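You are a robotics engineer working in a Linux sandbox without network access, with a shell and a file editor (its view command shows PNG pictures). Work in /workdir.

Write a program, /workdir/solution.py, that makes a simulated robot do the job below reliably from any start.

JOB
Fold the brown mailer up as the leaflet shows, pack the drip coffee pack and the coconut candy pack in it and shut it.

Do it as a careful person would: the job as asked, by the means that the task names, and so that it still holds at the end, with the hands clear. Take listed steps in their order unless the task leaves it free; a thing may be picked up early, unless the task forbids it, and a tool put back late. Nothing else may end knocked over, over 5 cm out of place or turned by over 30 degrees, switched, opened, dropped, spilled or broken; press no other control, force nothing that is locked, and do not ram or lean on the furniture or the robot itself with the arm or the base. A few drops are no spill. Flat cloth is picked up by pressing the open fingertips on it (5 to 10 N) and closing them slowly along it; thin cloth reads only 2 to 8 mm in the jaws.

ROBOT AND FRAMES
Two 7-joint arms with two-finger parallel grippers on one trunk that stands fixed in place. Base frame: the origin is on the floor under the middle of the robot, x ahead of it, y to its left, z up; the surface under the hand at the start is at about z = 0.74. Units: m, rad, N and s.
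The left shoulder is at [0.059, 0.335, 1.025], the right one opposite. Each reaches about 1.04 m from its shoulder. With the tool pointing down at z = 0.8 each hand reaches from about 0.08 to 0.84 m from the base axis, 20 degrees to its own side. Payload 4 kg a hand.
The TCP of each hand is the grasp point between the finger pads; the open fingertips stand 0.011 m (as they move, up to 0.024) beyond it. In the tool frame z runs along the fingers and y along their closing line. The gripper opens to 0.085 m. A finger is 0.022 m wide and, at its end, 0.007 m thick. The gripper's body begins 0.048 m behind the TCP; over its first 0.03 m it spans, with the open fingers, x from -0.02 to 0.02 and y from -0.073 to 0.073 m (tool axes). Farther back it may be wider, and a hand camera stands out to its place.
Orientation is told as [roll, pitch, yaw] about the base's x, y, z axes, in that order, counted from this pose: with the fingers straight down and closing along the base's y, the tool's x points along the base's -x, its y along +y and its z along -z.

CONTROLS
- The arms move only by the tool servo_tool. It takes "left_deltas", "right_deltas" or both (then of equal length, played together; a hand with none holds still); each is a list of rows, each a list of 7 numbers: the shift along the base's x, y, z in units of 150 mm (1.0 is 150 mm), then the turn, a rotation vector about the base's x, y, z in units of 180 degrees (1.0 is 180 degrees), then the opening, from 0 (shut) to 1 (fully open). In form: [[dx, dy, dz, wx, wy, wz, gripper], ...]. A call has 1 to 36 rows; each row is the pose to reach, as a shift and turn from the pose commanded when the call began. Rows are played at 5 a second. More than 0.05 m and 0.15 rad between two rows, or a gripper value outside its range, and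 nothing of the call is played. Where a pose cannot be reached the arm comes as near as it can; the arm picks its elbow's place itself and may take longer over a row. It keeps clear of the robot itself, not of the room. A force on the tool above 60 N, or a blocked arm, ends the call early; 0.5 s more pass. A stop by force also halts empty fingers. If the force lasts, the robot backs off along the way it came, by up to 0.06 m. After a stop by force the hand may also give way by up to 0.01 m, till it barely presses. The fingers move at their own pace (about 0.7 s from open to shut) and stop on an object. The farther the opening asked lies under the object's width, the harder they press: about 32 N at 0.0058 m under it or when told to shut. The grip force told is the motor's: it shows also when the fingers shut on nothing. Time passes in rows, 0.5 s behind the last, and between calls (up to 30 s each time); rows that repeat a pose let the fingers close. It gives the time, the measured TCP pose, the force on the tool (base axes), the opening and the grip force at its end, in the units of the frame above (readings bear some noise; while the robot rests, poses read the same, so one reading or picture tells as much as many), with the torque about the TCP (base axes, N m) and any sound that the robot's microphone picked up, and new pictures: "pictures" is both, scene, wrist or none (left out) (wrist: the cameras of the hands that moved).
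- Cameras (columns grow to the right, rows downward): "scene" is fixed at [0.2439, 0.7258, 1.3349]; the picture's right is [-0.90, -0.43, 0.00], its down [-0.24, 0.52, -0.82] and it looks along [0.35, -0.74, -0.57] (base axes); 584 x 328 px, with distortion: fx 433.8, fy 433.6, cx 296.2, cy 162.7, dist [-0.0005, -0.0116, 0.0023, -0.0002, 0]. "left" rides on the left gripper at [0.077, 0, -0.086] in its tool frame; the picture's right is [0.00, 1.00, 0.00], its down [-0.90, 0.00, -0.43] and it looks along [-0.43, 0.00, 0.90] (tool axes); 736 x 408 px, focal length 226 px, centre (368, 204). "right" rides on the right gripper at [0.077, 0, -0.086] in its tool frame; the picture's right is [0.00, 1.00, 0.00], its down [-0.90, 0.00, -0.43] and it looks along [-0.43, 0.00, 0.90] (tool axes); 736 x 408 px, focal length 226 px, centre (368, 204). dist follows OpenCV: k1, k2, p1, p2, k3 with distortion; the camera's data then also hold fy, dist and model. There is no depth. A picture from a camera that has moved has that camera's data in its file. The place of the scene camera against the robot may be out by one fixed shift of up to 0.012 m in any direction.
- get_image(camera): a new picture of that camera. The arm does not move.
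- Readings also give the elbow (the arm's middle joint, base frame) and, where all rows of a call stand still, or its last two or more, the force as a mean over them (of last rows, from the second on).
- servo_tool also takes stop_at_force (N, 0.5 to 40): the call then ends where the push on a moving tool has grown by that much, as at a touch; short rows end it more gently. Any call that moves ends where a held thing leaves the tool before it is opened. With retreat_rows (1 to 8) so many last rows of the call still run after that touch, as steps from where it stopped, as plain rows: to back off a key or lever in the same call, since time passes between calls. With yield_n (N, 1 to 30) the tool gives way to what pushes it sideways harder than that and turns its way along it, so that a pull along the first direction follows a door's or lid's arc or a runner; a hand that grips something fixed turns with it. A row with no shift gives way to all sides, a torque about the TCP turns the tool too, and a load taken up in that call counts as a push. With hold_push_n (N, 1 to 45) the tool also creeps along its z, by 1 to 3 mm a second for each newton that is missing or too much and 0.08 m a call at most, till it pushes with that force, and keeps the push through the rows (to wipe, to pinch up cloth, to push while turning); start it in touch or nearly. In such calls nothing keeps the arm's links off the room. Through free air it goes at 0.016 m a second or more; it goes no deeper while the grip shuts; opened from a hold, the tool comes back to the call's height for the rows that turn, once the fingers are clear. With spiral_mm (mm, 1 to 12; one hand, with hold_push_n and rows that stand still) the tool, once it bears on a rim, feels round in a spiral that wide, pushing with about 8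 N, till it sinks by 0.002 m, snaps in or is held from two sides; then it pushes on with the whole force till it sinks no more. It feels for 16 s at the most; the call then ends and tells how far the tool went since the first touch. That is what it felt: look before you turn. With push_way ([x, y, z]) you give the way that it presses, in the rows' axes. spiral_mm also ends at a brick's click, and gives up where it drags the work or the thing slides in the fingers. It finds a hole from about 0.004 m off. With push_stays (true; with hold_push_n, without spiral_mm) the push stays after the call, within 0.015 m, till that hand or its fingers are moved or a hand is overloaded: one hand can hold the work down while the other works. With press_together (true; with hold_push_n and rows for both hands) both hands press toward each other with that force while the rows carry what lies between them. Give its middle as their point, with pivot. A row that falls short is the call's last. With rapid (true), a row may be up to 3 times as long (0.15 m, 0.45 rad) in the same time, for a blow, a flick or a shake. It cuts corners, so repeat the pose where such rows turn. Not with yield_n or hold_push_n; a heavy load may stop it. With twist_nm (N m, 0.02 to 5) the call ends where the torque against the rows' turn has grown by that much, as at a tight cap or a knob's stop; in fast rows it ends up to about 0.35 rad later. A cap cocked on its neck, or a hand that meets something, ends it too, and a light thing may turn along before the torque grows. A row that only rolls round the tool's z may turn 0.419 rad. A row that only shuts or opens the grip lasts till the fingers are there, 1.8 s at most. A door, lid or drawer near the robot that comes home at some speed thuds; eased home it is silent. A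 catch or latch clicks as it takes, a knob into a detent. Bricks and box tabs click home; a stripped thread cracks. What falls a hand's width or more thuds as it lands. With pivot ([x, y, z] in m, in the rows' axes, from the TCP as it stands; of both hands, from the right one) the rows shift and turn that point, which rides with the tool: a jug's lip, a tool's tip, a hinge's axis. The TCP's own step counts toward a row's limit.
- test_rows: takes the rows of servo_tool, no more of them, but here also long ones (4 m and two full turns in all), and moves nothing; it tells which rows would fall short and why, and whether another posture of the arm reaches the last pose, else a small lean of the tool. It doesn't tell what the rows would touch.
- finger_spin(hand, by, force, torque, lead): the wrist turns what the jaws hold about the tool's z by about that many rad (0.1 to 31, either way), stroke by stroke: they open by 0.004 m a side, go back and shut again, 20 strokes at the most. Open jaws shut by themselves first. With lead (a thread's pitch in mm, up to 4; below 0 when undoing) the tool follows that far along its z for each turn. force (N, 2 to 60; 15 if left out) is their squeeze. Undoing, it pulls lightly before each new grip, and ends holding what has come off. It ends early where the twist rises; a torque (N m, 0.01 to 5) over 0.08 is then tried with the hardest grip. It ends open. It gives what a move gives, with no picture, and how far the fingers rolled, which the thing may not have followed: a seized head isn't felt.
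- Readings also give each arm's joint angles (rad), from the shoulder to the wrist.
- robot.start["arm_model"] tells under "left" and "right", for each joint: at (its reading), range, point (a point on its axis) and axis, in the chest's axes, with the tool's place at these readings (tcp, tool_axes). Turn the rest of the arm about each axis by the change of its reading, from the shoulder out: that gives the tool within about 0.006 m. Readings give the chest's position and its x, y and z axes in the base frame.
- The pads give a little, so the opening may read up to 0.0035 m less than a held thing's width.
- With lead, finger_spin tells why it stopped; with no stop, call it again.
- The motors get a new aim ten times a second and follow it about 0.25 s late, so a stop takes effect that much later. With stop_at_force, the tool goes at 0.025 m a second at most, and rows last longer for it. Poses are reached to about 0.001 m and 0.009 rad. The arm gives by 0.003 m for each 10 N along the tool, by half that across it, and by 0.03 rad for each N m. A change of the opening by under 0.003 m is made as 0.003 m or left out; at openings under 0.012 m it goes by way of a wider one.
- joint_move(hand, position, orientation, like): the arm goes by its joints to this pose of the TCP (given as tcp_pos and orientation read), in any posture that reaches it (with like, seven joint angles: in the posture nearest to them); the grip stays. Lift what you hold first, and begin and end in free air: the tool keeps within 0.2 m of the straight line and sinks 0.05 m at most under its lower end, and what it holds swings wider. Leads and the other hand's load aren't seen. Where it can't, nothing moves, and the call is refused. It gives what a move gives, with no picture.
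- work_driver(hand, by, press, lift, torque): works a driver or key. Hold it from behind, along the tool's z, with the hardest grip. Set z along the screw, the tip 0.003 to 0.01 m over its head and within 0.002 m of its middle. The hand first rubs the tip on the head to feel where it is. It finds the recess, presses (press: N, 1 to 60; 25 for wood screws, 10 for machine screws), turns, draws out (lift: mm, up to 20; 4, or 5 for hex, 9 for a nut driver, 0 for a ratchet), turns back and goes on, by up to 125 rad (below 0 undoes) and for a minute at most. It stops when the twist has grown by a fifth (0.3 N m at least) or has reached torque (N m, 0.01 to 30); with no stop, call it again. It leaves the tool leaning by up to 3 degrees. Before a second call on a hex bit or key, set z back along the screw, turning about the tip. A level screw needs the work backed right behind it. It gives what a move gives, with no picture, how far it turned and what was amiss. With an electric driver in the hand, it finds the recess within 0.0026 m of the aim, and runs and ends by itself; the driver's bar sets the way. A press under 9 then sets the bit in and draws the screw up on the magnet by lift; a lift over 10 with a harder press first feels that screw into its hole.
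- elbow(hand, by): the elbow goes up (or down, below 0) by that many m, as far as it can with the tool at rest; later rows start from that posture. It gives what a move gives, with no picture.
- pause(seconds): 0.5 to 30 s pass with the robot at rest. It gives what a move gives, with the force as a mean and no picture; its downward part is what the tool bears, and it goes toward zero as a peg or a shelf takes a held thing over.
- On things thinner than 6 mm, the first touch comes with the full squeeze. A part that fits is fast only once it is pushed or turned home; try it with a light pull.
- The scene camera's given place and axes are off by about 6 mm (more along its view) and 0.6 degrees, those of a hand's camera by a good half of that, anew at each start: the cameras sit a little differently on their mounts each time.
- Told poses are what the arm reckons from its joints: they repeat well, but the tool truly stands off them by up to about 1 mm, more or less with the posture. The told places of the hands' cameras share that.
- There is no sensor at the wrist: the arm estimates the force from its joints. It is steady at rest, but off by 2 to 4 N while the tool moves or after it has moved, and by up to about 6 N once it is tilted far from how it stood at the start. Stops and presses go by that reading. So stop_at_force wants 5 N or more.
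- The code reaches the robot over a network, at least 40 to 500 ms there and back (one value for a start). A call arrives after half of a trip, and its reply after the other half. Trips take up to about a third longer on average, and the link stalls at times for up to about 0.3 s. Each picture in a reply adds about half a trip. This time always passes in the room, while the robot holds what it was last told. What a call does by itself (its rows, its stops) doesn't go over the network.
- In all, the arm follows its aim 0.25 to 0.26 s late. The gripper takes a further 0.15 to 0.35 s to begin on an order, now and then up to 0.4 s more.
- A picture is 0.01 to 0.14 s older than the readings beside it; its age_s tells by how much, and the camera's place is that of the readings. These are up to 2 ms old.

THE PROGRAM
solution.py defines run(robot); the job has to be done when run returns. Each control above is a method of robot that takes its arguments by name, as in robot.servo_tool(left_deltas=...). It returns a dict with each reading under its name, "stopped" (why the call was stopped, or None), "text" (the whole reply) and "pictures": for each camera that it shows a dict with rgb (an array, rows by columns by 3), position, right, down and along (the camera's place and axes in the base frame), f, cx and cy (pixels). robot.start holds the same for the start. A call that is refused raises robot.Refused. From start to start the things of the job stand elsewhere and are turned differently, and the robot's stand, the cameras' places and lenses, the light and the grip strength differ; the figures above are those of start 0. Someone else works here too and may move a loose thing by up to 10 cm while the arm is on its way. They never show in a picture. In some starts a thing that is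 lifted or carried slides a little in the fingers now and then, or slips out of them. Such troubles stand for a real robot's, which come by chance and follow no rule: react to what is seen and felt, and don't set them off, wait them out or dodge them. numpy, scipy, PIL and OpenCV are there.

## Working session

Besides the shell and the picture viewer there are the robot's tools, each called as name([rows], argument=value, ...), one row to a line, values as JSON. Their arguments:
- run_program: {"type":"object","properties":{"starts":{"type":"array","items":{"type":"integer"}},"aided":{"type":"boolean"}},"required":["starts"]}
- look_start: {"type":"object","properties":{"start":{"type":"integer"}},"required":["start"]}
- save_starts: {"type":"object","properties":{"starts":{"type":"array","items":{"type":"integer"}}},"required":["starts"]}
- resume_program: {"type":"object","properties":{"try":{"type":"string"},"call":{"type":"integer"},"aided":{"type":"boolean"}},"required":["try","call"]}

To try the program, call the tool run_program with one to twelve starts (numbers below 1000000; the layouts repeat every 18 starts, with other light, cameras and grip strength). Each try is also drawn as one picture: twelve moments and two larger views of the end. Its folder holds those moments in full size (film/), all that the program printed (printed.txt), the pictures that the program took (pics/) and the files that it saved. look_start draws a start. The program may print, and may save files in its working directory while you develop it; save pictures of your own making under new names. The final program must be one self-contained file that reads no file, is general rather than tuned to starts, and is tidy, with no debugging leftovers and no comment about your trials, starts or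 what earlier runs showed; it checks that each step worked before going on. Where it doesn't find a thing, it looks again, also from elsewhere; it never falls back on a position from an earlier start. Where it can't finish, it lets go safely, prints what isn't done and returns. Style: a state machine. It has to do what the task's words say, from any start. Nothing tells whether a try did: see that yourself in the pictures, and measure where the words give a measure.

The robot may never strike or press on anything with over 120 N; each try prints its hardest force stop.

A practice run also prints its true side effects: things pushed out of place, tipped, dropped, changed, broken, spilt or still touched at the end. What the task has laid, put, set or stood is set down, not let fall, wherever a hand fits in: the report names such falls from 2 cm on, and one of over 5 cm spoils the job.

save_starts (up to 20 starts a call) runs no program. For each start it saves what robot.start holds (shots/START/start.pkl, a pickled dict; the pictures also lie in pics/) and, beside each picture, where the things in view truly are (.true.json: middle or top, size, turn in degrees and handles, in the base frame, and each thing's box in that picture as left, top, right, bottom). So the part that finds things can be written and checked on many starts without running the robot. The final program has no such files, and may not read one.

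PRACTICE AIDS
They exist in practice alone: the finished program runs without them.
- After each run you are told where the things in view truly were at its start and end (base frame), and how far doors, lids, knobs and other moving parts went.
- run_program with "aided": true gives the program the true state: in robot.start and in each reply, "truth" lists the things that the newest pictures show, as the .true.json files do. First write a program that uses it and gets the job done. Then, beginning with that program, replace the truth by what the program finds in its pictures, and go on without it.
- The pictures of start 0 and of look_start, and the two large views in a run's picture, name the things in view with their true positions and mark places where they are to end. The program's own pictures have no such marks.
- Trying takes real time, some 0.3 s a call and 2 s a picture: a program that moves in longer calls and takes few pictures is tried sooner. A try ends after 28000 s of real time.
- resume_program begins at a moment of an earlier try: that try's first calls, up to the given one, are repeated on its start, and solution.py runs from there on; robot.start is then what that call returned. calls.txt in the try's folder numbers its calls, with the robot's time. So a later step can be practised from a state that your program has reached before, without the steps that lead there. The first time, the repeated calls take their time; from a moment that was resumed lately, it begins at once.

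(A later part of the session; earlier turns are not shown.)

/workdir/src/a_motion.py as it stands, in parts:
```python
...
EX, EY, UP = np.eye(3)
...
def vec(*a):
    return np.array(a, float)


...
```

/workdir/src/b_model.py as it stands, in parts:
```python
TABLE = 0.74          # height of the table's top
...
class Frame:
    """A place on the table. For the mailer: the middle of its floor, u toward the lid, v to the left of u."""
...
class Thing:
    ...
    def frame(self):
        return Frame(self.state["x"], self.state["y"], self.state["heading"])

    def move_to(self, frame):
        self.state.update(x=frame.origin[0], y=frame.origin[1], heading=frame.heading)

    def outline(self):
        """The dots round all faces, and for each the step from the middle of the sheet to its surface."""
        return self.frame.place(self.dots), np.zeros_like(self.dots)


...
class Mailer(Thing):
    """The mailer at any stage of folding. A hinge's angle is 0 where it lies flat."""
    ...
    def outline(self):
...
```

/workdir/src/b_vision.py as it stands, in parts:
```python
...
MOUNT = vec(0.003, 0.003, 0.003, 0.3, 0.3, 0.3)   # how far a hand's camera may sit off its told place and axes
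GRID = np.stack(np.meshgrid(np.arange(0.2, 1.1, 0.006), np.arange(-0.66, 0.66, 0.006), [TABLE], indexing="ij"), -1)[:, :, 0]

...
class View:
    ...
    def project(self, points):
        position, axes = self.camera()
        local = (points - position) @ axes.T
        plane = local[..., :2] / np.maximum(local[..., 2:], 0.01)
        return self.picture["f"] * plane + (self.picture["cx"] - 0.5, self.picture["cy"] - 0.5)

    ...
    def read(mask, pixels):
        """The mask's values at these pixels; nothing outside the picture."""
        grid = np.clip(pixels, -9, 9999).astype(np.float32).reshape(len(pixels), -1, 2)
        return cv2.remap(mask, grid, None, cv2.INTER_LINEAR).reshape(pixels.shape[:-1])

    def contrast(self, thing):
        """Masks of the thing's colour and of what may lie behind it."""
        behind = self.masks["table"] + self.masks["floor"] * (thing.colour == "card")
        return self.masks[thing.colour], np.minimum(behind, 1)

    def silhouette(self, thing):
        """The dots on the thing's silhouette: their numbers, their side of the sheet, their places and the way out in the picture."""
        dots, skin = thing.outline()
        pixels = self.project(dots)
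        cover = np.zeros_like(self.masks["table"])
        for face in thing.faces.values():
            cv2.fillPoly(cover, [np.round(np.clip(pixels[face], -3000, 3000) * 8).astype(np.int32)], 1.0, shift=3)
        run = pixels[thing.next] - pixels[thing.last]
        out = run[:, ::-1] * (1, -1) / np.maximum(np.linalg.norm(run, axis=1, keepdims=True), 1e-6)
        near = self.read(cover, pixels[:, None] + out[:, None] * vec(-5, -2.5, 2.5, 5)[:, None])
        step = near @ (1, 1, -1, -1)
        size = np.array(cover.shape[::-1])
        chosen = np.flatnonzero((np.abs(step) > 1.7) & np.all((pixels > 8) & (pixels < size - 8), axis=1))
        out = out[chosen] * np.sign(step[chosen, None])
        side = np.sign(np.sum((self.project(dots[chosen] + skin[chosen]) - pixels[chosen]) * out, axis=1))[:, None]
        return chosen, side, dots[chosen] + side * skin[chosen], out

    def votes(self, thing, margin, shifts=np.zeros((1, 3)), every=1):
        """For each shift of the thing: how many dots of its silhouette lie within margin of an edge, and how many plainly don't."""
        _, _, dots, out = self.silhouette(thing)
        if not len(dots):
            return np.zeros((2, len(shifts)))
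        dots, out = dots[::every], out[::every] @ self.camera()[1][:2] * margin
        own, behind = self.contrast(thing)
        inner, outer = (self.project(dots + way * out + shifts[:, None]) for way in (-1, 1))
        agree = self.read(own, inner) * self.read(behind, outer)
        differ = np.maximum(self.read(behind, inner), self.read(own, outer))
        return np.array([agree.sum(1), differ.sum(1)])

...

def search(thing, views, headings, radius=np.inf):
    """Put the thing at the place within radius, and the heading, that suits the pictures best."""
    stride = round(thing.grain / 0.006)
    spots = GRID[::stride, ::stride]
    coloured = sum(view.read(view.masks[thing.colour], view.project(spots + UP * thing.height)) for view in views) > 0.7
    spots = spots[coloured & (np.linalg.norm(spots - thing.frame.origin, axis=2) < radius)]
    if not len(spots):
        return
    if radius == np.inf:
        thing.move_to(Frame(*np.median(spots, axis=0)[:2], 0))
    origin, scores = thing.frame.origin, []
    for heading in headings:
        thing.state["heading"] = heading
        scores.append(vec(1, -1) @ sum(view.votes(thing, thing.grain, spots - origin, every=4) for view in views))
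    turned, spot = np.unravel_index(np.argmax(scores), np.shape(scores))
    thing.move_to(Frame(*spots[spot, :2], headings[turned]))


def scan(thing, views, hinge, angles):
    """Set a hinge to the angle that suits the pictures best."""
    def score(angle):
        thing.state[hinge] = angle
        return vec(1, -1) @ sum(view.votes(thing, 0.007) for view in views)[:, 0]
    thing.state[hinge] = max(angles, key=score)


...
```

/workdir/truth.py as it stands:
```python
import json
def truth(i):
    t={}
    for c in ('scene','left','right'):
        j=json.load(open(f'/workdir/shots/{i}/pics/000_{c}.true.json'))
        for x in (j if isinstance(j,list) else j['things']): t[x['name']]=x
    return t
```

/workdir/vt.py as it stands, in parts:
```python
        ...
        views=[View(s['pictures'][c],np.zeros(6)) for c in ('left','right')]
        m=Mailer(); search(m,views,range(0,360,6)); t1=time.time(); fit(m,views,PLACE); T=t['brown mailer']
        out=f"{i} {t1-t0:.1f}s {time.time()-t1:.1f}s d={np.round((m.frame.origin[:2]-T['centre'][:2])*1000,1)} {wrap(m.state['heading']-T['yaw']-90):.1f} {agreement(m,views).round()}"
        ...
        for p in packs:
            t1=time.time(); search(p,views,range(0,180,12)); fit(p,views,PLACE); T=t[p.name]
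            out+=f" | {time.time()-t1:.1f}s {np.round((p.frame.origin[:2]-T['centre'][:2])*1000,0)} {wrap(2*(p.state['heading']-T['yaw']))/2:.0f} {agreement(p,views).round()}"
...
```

View /workdir/v/m.png

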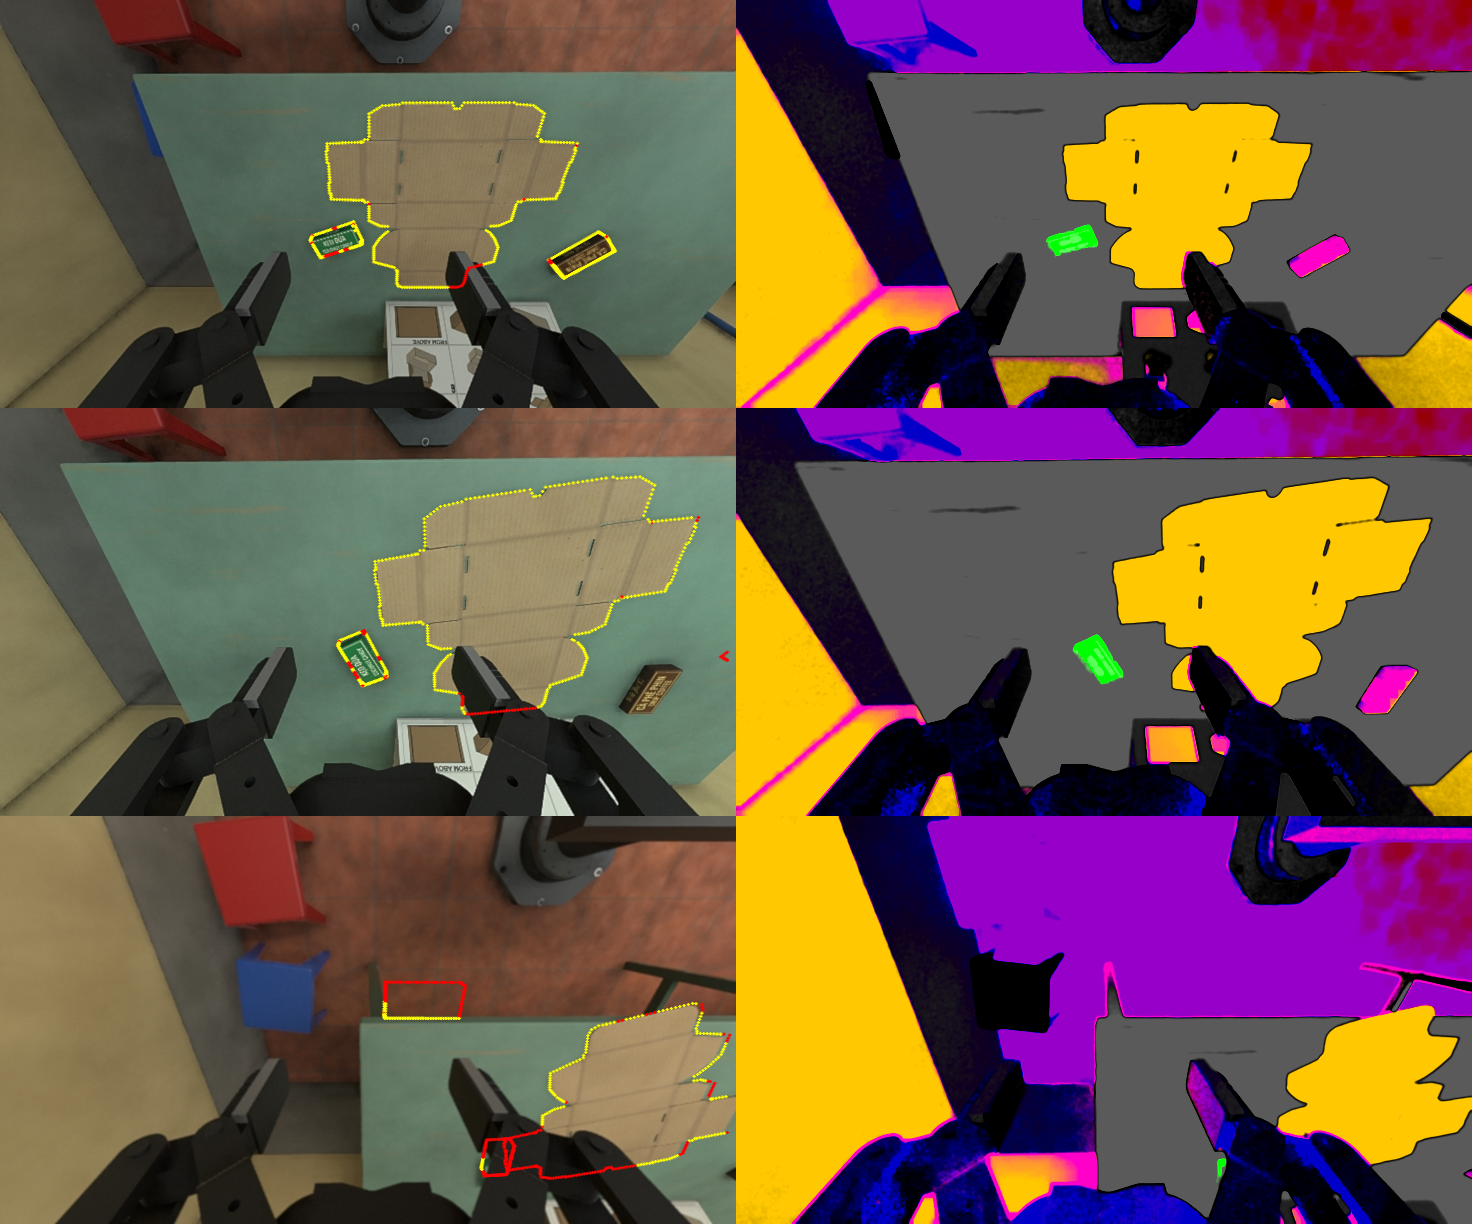

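```bash
cd /workdir
cp -r src src_v1 && python3 - <<'E'
s=open('src/b_vision.py').read()
old=s[s.index("    def contrast"):s.index("    def votes")]
new='''    def contrast(self, thing):
        """Masks of the thing's colour and of what may lie behind it."""
        own, table = self.masks[thing.colour], self.masks["table"]
        return own, np.minimum(table + self.masks["floor"], 1) if thing.colour == "card" else table * (1 - own)

    def silhouette(self, thing):
        """The dots on the thing's silhouette: their numbers, their side of the sheet, their places and the way out in the picture."""
        dots, skin = thing.outline()
        pixels = self.project(dots)
        drawn = np.clip(pixels - np.maximum(pixels.min(axis=0), -400) + 8, -3000, 3000)
        cover = np.zeros(np.clip(drawn.max(axis=0)[::-1] + 8, 1, 1400).astype(int), np.float32)
        for face in thing.faces.values():
            cv2.fillPoly(cover, [np.round(drawn[face] * 8).astype(np.int32)], 1.0, shift=3)
        run = pixels[thing.next] - pixels[thing.last]
        out = run[:, ::-1] * (1, -1) / np.maximum(np.linalg.norm(run, axis=1, keepdims=True), 1e-6)
        step = self.read(cover, drawn[:, None] + out[:, None] * vec(-5, -2.5, 2.5, 5)[:, None]) @ (1, 1, -1, -1)
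        chosen = np.flatnonzero(np.abs(step) > 1.7)
        out = out[chosen] * np.sign(step[chosen, None])
        side = np.sign(np.sum((self.project(dots[chosen] + skin[chosen]) - pixels[chosen]) * out, axis=1))[:, None]
        return chosen, side, dots[chosen] + side * skin[chosen], out

'''
s=s.replace(old,new)
old=s[s.index("def search"):s.index("def scan")]
new='''def search(thing, views, area, headings):
    """Put the thing at the place in area (a mask on GRID) and at the heading that suit the pictures best."""
    stride = round(thing.grain / CELL)
    spots = GRID[::stride, ::stride]
    coloured = sum(view.read(view.masks[thing.colour], view.project(spots + UP * thing.height)) for view in views) > 0.7
    spots = spots[coloured & area[::stride, ::stride]]
    if not len(spots):
        return
    thing.move_to(Frame(*np.median(spots, axis=0)[:2], 0))
    shifts, scores = spots - thing.frame.origin, []
    for heading in headings:
        thing.state["heading"] = heading
        scores.append(vec(1, -1) @ sum(view.votes(thing, thing.grain, shifts, every=4) for view in views))
    turned, spot = np.unravel_index(np.argmax(scores), np.shape(scores))
    thing.move_to(Frame(*spots[spot, :2], headings[turned]))


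def around(point, radius):
    return np.linalg.norm(GRID[..., :2] - point[:2], axis=2) < radius


'''
s=s.replace(old,new)
s=s.replace("GRID = np.stack(np.meshgrid(np.arange(0.2, 1.1, 0.006), np.arange(-0.66, 0.66, 0.006), [TABLE], indexing=\"ij\"), -1)[:, :, 0]",
"CELL = 0.006\nGRID = np.stack(np.meshgrid(np.arange(0.2, 1.1, CELL), np.arange(-0.66, 0.66, CELL), [TABLE], indexing=\"ij\"), -1)[:, :, 0]")
s+='''

class Table:
    """What the pictures tell of the table: its near edge, and how far it is clear before the leaflet begins."""

    def __init__(self, views):
        seen = lambda key: np.max([view.read(view.masks[key], view.project(GRID)) for view in views], axis=0) > 0.6
        x, middle = GRID[:, 0, 0], np.abs(GRID[0, :, 1]) < 0.4
        self.edge = x[np.argmax(seen("table")[:, middle].mean(axis=1) > 0.25)]
        self.top = GRID[..., 0] > self.edge
        known = (seen("table") | seen("card") | seen("brown") | seen("green")) & self.top
        self.clear = cv2.morphologyEx(known.astype(np.uint8), cv2.MORPH_CLOSE, np.ones((3, 3), np.uint8))
        blocked = ((self.clear[:, middle] == 0).sum(axis=1) > 3) & (x > self.edge + 0.3)
        self.far = x[np.argmax(blocked)] if blocked.any() else x[-1]

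    def room(self, radius):
        """The places with that much clear table all round."""
        return cv2.distanceTransform(self.clear, cv2.DIST_L2, 5) * CELL > radius
'''
open('src/b_vision.py','w').write(s)
s=open('vt.py').read()
s=s.replace("m=Mailer(); search(m,views,range(0,360,6))","tb=Table(views); m=Mailer(); search(m,views,tb.top,range(0,360,6))").replace("search(p,views,range(0,180,12))","search(p,views,tb.top,range(0,180,12))").replace('f"{i} ','f"{i} e={tb.edge:.3f} f={tb.far:.3f} ')
open('vt.py','w').write(s)
E
python3 vt.py
```

```text
0 e=0.326 f=0.848 1.9s 0.0s d=[5.3 1.2] 0.1 [576.   4.] | 0.3s [7. 4.] 0 [317.   6.] | 0.1s [3. 0.] -0 [328.  14.]
1 e=0.374 f=0.842 1.7s 0.0s d=[ 3.3 -4.7] -0.1 [402.  30.] | 0.5s [ 6. -3.] -1 [130.   6.] | 0.0s [ 2. -6.] -0 [259.  24.]
2 e=0.416 f=0.716 1.6s 0.0s d=[2.8 1.8] -0.3 [431.  26.] | 0.3s [1. 1.] 1 [267.  58.] | 0.1s [-0. -2.] 1 [207.  48.]
3 e=0.374 f=0.716 1.8s 0.0s d=[-2.8  0.9] 0.3 [467.  44.] | 0.2s [-4.  3.] 1 [168. 100.] | 0.1s [-1.  2.] 0 [286.  28.]
4 e=0.374 f=0.674 1.7s 0.0s d=[-4.1  1.3] 0.8 [382.  42.] | 0.3s [-8.  2.] 0 [124.  67.] | 0.0s [-7.  5.] 1 [136.   2.]
5 e=0.464 f=0.980 1.3s 0.0s d=[-3.1 -3.9] 0.5 [500.  33.] | 0.5s [-5. -5.] -1 [316.   5.] | 0.1s [-3.  3.] 0 [210.  67.]
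6 e=0.320 f=0.704 1.7s 0.0s d=[-2.5 -3.7] 0.0 [565.   4.] | 0.2s [-4. -3.] 1 [336.   9.] | 0.1s [-6. -2.] -1 [281.  12.]
7 e=0.326 f=0.722 1.7s 0.0s d=[ 2.1 -1.6] -0.3 [520.   4.] | 0.2s [6. 3.] 1 [285.  29.] | 0.1s [ 2. -2.] -4 [245.  17.]
8 e=0.374 f=0.866 2.1s 0.0s d=[-1.   5.4] 0.1 [263.  92.] | 0.5s [-5.  4.] -2 [108.  13.] | 0.1s [-11.  20.] 1 [126. 156.]
9 e=0.374 f=0.698 1.7s 0.0s d=[0.4 7.6] -0.3 [403.  26.] | 0.4s [ 9. 15.] 1 [195.  11.] | 0.0s [5. 4.] 1 [137.   0.]
10 e=0.368 f=0.728 2.0s 0.0s d=[ 6.2 -0.3] -1.2 [507.  33.] | 0.2s [13.  1.] -1 [259.   6.] | 0.1s [ 2. -3.] -1 [308.   6.]
11 e=0.422 f=0.722 1.4s 0.0s d=[ 1.9 -2.3] -0.1 [538.  13.] | 0.2s [5. 3.] 1 [166.  13.] | 0.1s [1. 1.] -1 [290.  23.]
12 e=0.416 f=0.716 1.2s 0.0s d=[-4.1  1.5] 0.9 [239.  40.] | 0.5s [-1.  1.] 0 [102.  29.] | 0.0s [-52.  -8.] -4 [20. 11.]
13 e=0.314 f=0.668 1.4s 0.0s d=[0.6 4.7] 0.2 [433.  32.] | 0.4s [-0.  3.] 1 [128.   6.] | 0.0s [-0. 11.] -0 [150.  28.]
14 e=0.374 f=0.692 1.5s 0.0s d=[-0.   5.5] -0.5 [533.   5.] | 0.2s [-1.  1.] -1 [192.  60.] | 0.1s [-1.  2.] 1 [250.  28.]
15 e=0.374 f=0.872 1.7s 0.0s d=[2.5 4. ] -0.6 [289.  45.] | 0.4s [-2. -4.] -0 [141.   5.] | 0.1s [ 6. -1.] -0 [200.  96.]
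16 e=0.374 f=0.848 1.4s 0.0s d=[-2.3 -1.6] 0.1 [373.  12.] | 0.3s [-2. -2.] -0 [145.  46.] | 0.0s [-8. -3.] -2 [123.  17.]
17 e=0.326 f=0.812 1.8s 0.0s d=[1.8 5.1] 0.3 [563.   5.] | 0.2s [1. 2.] -1 [170.  13.] | 0.1s [-1.  9.] -0 [264.  16.]
```

```bash
cd /workdir && ls src src_v1 && cat src/b_vision.py && cat runs/021_start14/printed.txt | head -30 && head -12 runs/021_start14/calls.txt
```

```text
src:
a_motion.py
b_model.py
b_vision.py
c_fold.py
c_shut.py
dev.py

src_v1:
a_motion.py
b_model.py
b_vision.py
c_fold.py
c_shut.py
dev.py


PLACE = {"x": 0.02, "y": 0.02, "heading": 6}      # how far a fit may expect to shift a thing
MOUNT = vec(0.003, 0.003, 0.003, 0.3, 0.3, 0.3)   # how far a hand's camera may sit off its told place and axes
CELL = 0.006
GRID = np.stack(np.meshgrid(np.arange(0.2, 1.1, CELL), np.arange(-0.66, 0.66, CELL), [TABLE], indexing="ij"), -1)[:, :, 0]


def ramp(values, low, high):
    return np.clip((values - low) / (high - low), 0, 1)


class View:
    """One picture: its camera, and its pixels sorted by how their colour differs from the table's."""

    def __init__(self, picture, mount):
        self.picture, self.mount = picture, mount
        rgb = cv2.GaussianBlur(np.asarray(picture["rgb"], np.float32), (0, 0), 0.9)
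        red, green, blue = np.log(rgb + 4).transpose(2, 0, 1)
        greenish = (green > red + 0.04) & (green > blue) & (green > 4.2)
        if greenish.sum() < 1500:
            greenish = green > 0
        red, blue, light = (band - np.median(band[greenish]) for band in (red - green, blue - green, green))
        lit = ramp(light, -1.7, -1.3)
        table = ramp(np.abs(red), 0.26, 0.08) * ramp(blue, -0.3, -0.2) * ramp(blue, 0.16, 0.1) * ramp(light, -1.1, -0.8)
        reddish = ramp(red + blue, 0.3, 0.42) * ramp(red, 0.3, 0.38)
        card = ramp(red, 0.2, 0.3) * ramp(red - blue, 0.3, 0.42) * (1 - reddish) * lit
        filled = lambda mask: cv2.morphologyEx(mask, cv2.MORPH_CLOSE, np.ones((9, 9), np.uint8))
        self.masks = {"table": table, "floor": reddish * lit, "card": card,
                      "brown": ramp(red, 0.2, 0.3) * filled(ramp(light, -0.15, -0.4) * ramp(red, 0.2, 0.3)),
                      "green": filled(ramp(red, -0.08, -0.18) * ramp(blue, 0.15, 0.05))}

    def camera(self):
        """The camera's place and its axes as rows, set right by what is known of its mount."""
        axes = np.array([self.picture[key] for key in ("right", "down", "along")], float)
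        return self.picture["position"] + self.mount[:3] @ axes, turn(self.mount[3:], 1) @ axes

    def project(self, points):
        position, axes = self.camera()
        local = (points - position) @ axes.T
        plane = local[..., :2] / np.maximum(local[..., 2:], 0.01)
        return self.picture["f"] * plane + (self.picture["cx"] - 0.5, self.picture["cy"] - 0.5)

    @staticmethod
    def read(mask, pixels):
        """The mask's values at these pixels; nothing outside the picture."""
        grid = np.clip(pixels, -9, 9999).astype(np.float32).reshape(len(pixels), -1, 2)
        return cv2.remap(mask, grid, None, cv2.INTER_LINEAR).reshape(pixels.shape[:-1])

    def contrast(self, thing):
        """Masks of the thing's colour and of what may lie behind it."""
        own, table = self.masks[thing.colour], self.masks["table"]
        return own, np.minimum(table + self.masks["floor"], 1) if thing.colour == "card" else table * (1 - own)

    def silhouette(self, thing):
        """The dots on the thing's silhouette: their numbers, their side of the sheet, their places and the way out in the picture."""
        dots, skin = thing.outline()
        pixels = self.project(dots)
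        drawn = np.clip(pixels - np.maximum(pixels.min(axis=0), -400) + 8, -3000, 3000)
        cover = np.zeros(np.clip(drawn.max(axis=0)[::-1] + 8, 1, 1400).astype(int), np.float32)
        for face in thing.faces.values():
            cv2.fillPoly(cover, [np.round(drawn[face] * 8).astype(np.int32)], 1.0, shift=3)
        run = pixels[thing.next] - pixels[thing.last]
        out = run[:, ::-1] * (1, -1) / np.maximum(np.linalg.norm(run, axis=1, keepdims=True), 1e-6)
        step = self.read(cover, drawn[:, None] + out[:, None] * vec(-5, -2.5, 2.5, 5)[:, None]) @ (1, 1, -1, -1)
        chosen = np.flatnonzero(np.abs(step) > 1.7)
        out = out[chosen] * np.sign(step[chosen, None])
        side = np.sign(np.sum((self.project(dots[chosen] + skin[chosen]) - pixels[chosen]) * out, axis=1))[:, None]
        return chosen, side, dots[chosen] + side * skin[chosen], out

    def votes(self, thing, margin, shifts=np.zeros((1, 3)), every=1):
        """For each shift of the thing: how many dots of its silhouette lie within margin of an edge, and how many plainly don't."""
        _, _, dots, out = self.silhouette(thing)
        if not len(dots):
            return np.zeros((2, len(shifts)))
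        dots, out = dots[::every], out[::every] @ self.camera()[1][:2] * margin
        own, behind = self.contrast(thing)
        inner, outer = (self.project(dots + way * out + shifts[:, None]) for way in (-1, 1))
        agree = self.read(own, inner) * self.read(behind, outer)
        differ = np.maximum(self.read(behind, inner), self.read(own, outer))
        return np.array([agree.sum(1), differ.sum(1)])

    def edges(self, thing, reach):
        """The silhouette's dots that have an edge within reach (pixels), and where along their way out it lies."""
        chosen, side, dots, out = self.silhouette(thing)
        if not len(dots):
            return chosen, side, out, np.zeros(0)
        pixels = self.project(dots)
        line = pixels[:, None] + out[:, None] * np.arange(-reach - 4, reach + 5)[:, None]
        own, behind = (np.lib.stride_tricks.sliding_window_view(self.read(mask, line), 9, axis=1) for mask in self.contrast(thing))
        clean = own[..., :2].mean(2) * behind[..., 6:].mean(2)
        offset = 3.5 - behind[..., 1:8].sum(2)
        best = np.argmax(clean - 0.3 * np.abs(offset) - 0.01 * np.abs(np.arange(-reach, reach + 1)), axis=1)
        pick = np.arange(len(dots)), best
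        good = (clean[pick] > 0.6) & (np.abs(offset[pick]) < 1)
        return chosen[good], side[good], out[good], (np.sum(pixels * out, axis=1) + best - reach + offset[pick])[good]


def search(thing, views, area, headings):
    """Put the thing at the place in area (a mask on GRID) and at the heading that suit the pictures best."""
    stride = round(thing.grain / CELL)
    spots = GRID[::stride, ::stride]
    coloured = sum(view.read(view.masks[thing.colour], view.project(spots + UP * thing.height)) for view in views) > 0.7
    spots = spots[coloured & area[::stride, ::stride]]
    if not len(spots):
        return
    thing.move_to(Frame(*np.median(spots, axis=0)[:2], 0))
    shifts, scores = spots - thing.frame.origin, []
    for heading in headings:
        thing.state["heading"] = heading
        scores.append(vec(1, -1) @ sum(view.votes(thing, thing.grain, shifts, every=4) for view in views))
    turned, spot = np.unravel_index(np.argmax(scores), np.shape(scores))
    thing.move_to(Frame(*spots[spot, :2], headings[turned]))


def around(point, radius):
    return np.linalg.norm(GRID[..., :2] - point[:2], axis=2) < radius


def scan(thing, views, hinge, angles):
    """Set a hinge to the angle that suits the pictures best."""
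    def score(angle):
        thing.state[hinge] = angle
        return vec(1, -1) @ sum(view.votes(thing, 0.007) for view in views)[:, 0]
    thing.state[hinge] = max(angles, key=score)


def fit(thing, views, leeway, mounts=()):
    """Lay the thing's silhouette on the edges in the pictures, changing what leeway names and the cameras' mounts."""
    start = vec(*(thing.state[key] for key in leeway))
    scale = np.concatenate([list(leeway.values()), *[MOUNT] * len(mounts)])

    def take(change):
        values = change * scale
        thing.state.update(zip(leeway, start + values[:len(start)]))
        for mount, value in zip(mounts, values[len(start):].reshape(-1, 6)):
            mount[:] = value

    def misses(change):
        take(change)
        dots, skin = thing.outline()
        return np.concatenate([np.sum(view.project(dots[chosen] + side * skin[chosen]) * out, axis=1) - edge
                               for view, (chosen, side, out, edge) in zip(views, marks)])

    change = np.zeros(len(scale))
    for reach in (12, 8, 5, 3, 3):
        take(change)
        marks = [view.edges(thing, reach) for view in views]
        miss = misses(change)
        slope = np.column_stack([misses(change + 0.01 * one) - miss for one in np.eye(len(scale))]) / 0.01
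        step = np.zeros(len(scale))
        for _ in range(6):
            weight = 1 / (1 + ((miss + slope @ step) / (reach / 4)) ** 2)
            firmness = slope.T @ (weight[:, None] * slope) + np.eye(len(scale))
            step = -np.linalg.solve(firmness, slope.T @ (weight * miss) + change)
        change += step
    take(change)
    return dict(zip(leeway, np.sqrt(np.diag(np.linalg.inv(firmness))) * scale))


def agreement(thing, views):
    """How many dots of the thing's silhouette the pictures bear out, and how many they go against."""
    return sum(view.votes(thing, 0.007) for view in views)[:, 0]


class Table:
    """What the pictures tell of the table: its near edge, and how far it is clear before the leaflet begins."""

    def __init__(self, views):
        seen = lambda key: np.max([view.read(view.masks[key], view.project(GRID)) for view in views], axis=0) > 0.6
        x, middle = GRID[:, 0, 0], np.abs(GRID[0, :, 1]) < 0.4
        self.edge = x[np.argmax(seen("table")[:, middle].mean(axis=1) > 0.25)]
        self.top = GRID[..., 0] > self.edge
        known = (seen("table") | seen("card") | seen("brown") | seen("green")) & self.top
        self.clear = cv2.morphologyEx(known.astype(np.uint8), cv2.MORPH_CLOSE, np.ones((3, 3), np.uint8))
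        blocked = ((self.clear[:, middle] == 0).sum(axis=1) > 3) & (x > self.edge + 0.3)
        self.far = x[np.argmax(blocked)] if blocked.any() else x[-1]

    def room(self, radius):
        """The places with that much clear table all round."""
        return cv2.distanceTransform(self.clear, cv2.DIST_L2, 5) * CELL > radius
  [edge] [0.5962 0.3    0.7398] L [ 1.1  1.3 -1.6] R [-2.3 -1.3 26. ]
[lifted] t=28.4 L[ 1.4 -0.8  0.4] R[-2.2 -1.5 25.9] ([0.571, 0.0, 0.743], -5.0, 1) B=4 lid=4
[up] t=33.3 L[0.7 0.3 0.5] R[-3.  -1.7 26.1] ([0.566, -0.042, 0.801], -5.0, 71) Lo=2 Ro=4 Rfe=-3 F=71 B=13 lid=10 T=3
  [stopped in row 5 (right hand): the held thing left the tool;] L [-1.7 -1.2  0.8] R [-2.  -0.4 23.2]
[lowered] t=42.9 L[-1.3 -0.5  0.1] R[-1.2  1.8  0.4] ([0.57, -0.002, 0.75], -5.0, 8) F=26 T=2
[held] t=50.0 L[-0.8 -0.5 -0.3] R[-2.9 -0.7 23.2] ([0.57, -0.002, 0.741], -5.0, 0) F=27 B=8 lid=7 T=2
[up] t=54.9 L[-0.6  2.7  2.4] R[-3.1 -0.8 24.8] ([0.57, -0.002, 0.741], -5.0, 0) F=27 B=112 lid=9 T=3
[max] t=84.1 L[-2.2  9.6 11.1] R[-2.7 -0.4 24. ] ([0.571, -0.002, 0.741], -5.0, 0) Lbe=-25 Rbe=-25 F=27 B=145 lid=-14
  [stopped in row 5 (left hand): the held thing left the tool; ] L [-2.2  9.6 11.1] R [-2.7 -0.4 24. ]
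[rel] t=89.0 L[ 0.4 -2.4  1.6] R[-3.3 -0.9 25.2] ([0.571, -0.002, 0.741], -5.0, 0) Lbe=-11 Rbe=-11 F=27 B=85
  [stopped in row 3 (right hand): the held thing left the tool;] L [-0.2 -0.7  0.4] R [-3.3 -1.  25.4]
[held] t=114.2 L[-4.9  4.9 25. ] R[-2.   2.7  0.2] ([0.57, -0.002, 0.741], -5.0, 0) Lbe=-11 Rbe=-11 F=27 B=85
[132] t=118.5 L[-4.7  4.8 25. ] R[ 0.  -2.3  1.5] ([0.57, -0.002, 0.741], -5.0, 0) Lbe=-11 Rbe=-11 F=129 B=85
[max] t=137.7 L[-3.9  5.1 24.8] R[-2.4 -7.7  3.3] ([0.571, -0.002, 0.741], -5.0, 0) Lfe=-23 Lbe=-11 Rfe=-23 Rbe=-11 F=144 B=85
[rel] t=141.4 L[-4.   5.  24.7] R[-1.4 -0.1  0. ] ([0.571, -0.002, 0.741], -5.0, 0) Lfe=-10 Lbe=-11 Rfe=-10 Rbe=-11 F=86 B=85
[end] t=150.9 L[ 0.5 -1.5  0.2] R[-2.1  1.4  1.4] ([0.565, -0.001, 0.741], -5.0, 0) Lfe=-10 Rfe=-10 F=86 B=85
[gripped] t=158.9 L[ 0.3 -1.1 -0.3] R[0.  1.1 1.9] ([0.565, -0.002, 0.742], -5.0, 0) Lfe=-10 Lbe=-11 Rfe=-10 Rbe=-11 F=90 B=84
[turned] t=165.2 L[ 0.2 -1.3  0. ] R[-0.6  0.4  2. ] ([0.531, -0.001, 0.742], 90.0, 0) Lfe=-10 Lbe=-11 Rfe=-10 Rbe=-11 F=90 B=83
[let go] t=169.5 L[ 0.6 -1.   0. ] R[-1.8 -0.8  0.6] ([0.531, -0.001, 0.741], 90.0, 0) Lfe=-10 Lbe=-11 Rfe=-10 Rbe=-11 F=86 B=82
[hold] t=185.8 L[-4.4  2.4 23.4] R[-1.7  0.3  0.6] ([0.531, -0.001, 0.741], 90.0, 0) Lfe=-10 Lbe=-11 Rfe=-10 Rbe=-11 F=86 B=82
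[ear] t=204.3 L[-3.6  1.7 21.7] R[0.3 0.1 0.1] ([0.531, -0.001, 0.741], 90.0, 0) Lfe=-10 Lbe=139 Rfe=-10 Rbe=-11 F=86 B=82
[rel] t=208.8 L[-3.3  1.9 21.7] R[-1.2  1.7 -0.4] ([0.531, -0.001, 0.741], 90.0, 0) Lfe=-10 Lbe=81 Rfe=-10 Rbe=-11 F=86 B=81
[ear] t=223.7 L[-3.2  1.3 21.3] R[-0.8  0.3  0.7] ([0.531, -0.001, 0.741], 90.0, 0) Lfe=143 Lbe=81 Rfe=-10 Rbe=-11 F=84 B=81
[rel] t=228.2 L[-3.2  1.6 21.7] R[-1.2  2.8  0.4] ([0.531, -0.001, 0.741], 90.0, 0) Lfe=84 Lbe=81 Rfe=-10 Rbe=-11 F=83 B=81
[side done] t=234.6 L[-0.1 -2.2 -0.9] R[-1.5  0.3 -0.7] ([0.531, 0.0, 0.741], 90.0, 0) Lfe=84 Lbe=81 Rfe=-10 Rbe=-11
[hold] t=246.0 L[ 0.3 -1.9 -0.8] R[-7.4 -2.8 22.1] ([0.531, 0.0, 0.741], 90.0, 0) Lfe=84 Lbe=81 Rfe=-10 Rbe=-11 F=83 B=81
[ear] t=264.2 L[3.  0.4 0.7] R[-7.2 -2.5 21.9] ([0.531, 0.0, 0.741], 90.0, 0) Lfe=84 Lbe=81 Rfe=-10 Rbe=142 F=83 B=81
[rel] t=269.4 L[-0.2 -1.2  0.5] R[-7.  -2.6 22. ] ([0.531, 0.0, 0.741], 90.0, 0) Lfe=84 Lbe=81 Rfe=-10 Rbe=83 F=83 B=80
[ear] t=284.9 L[-2.6 -0.1  0.3] R[-6.6 -2.4 21.8] ([0.531, 0.0, 0.741], 90.0, 0) Lfe=84 Lbe=81 Rfe=141 Rbe=83 F=82 B=80
[rel] t=289.6 L[-1.1 -1.3 -0.2] R[-6.7 -2.3 21.8] ([0.531, 0.0, 0.741], 90.0, 0) Lfe=84 Lbe=81 Rfe=83 Rbe=83 F=82 B=80
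1 5.3 s servo_tool
2 10.7 s servo_tool
3 13.6 s servo_tool
4 15.3 s servo_tool
5 17.2 s servo_tool
6 19.6 s servo_tool
7 20.8 s servo_tool
8 23.3 s servo_tool
9 28.4 s servo_tool
10 28.8 s get_image
11 33.3 s servo_tool
12 33.7 s get_image
```

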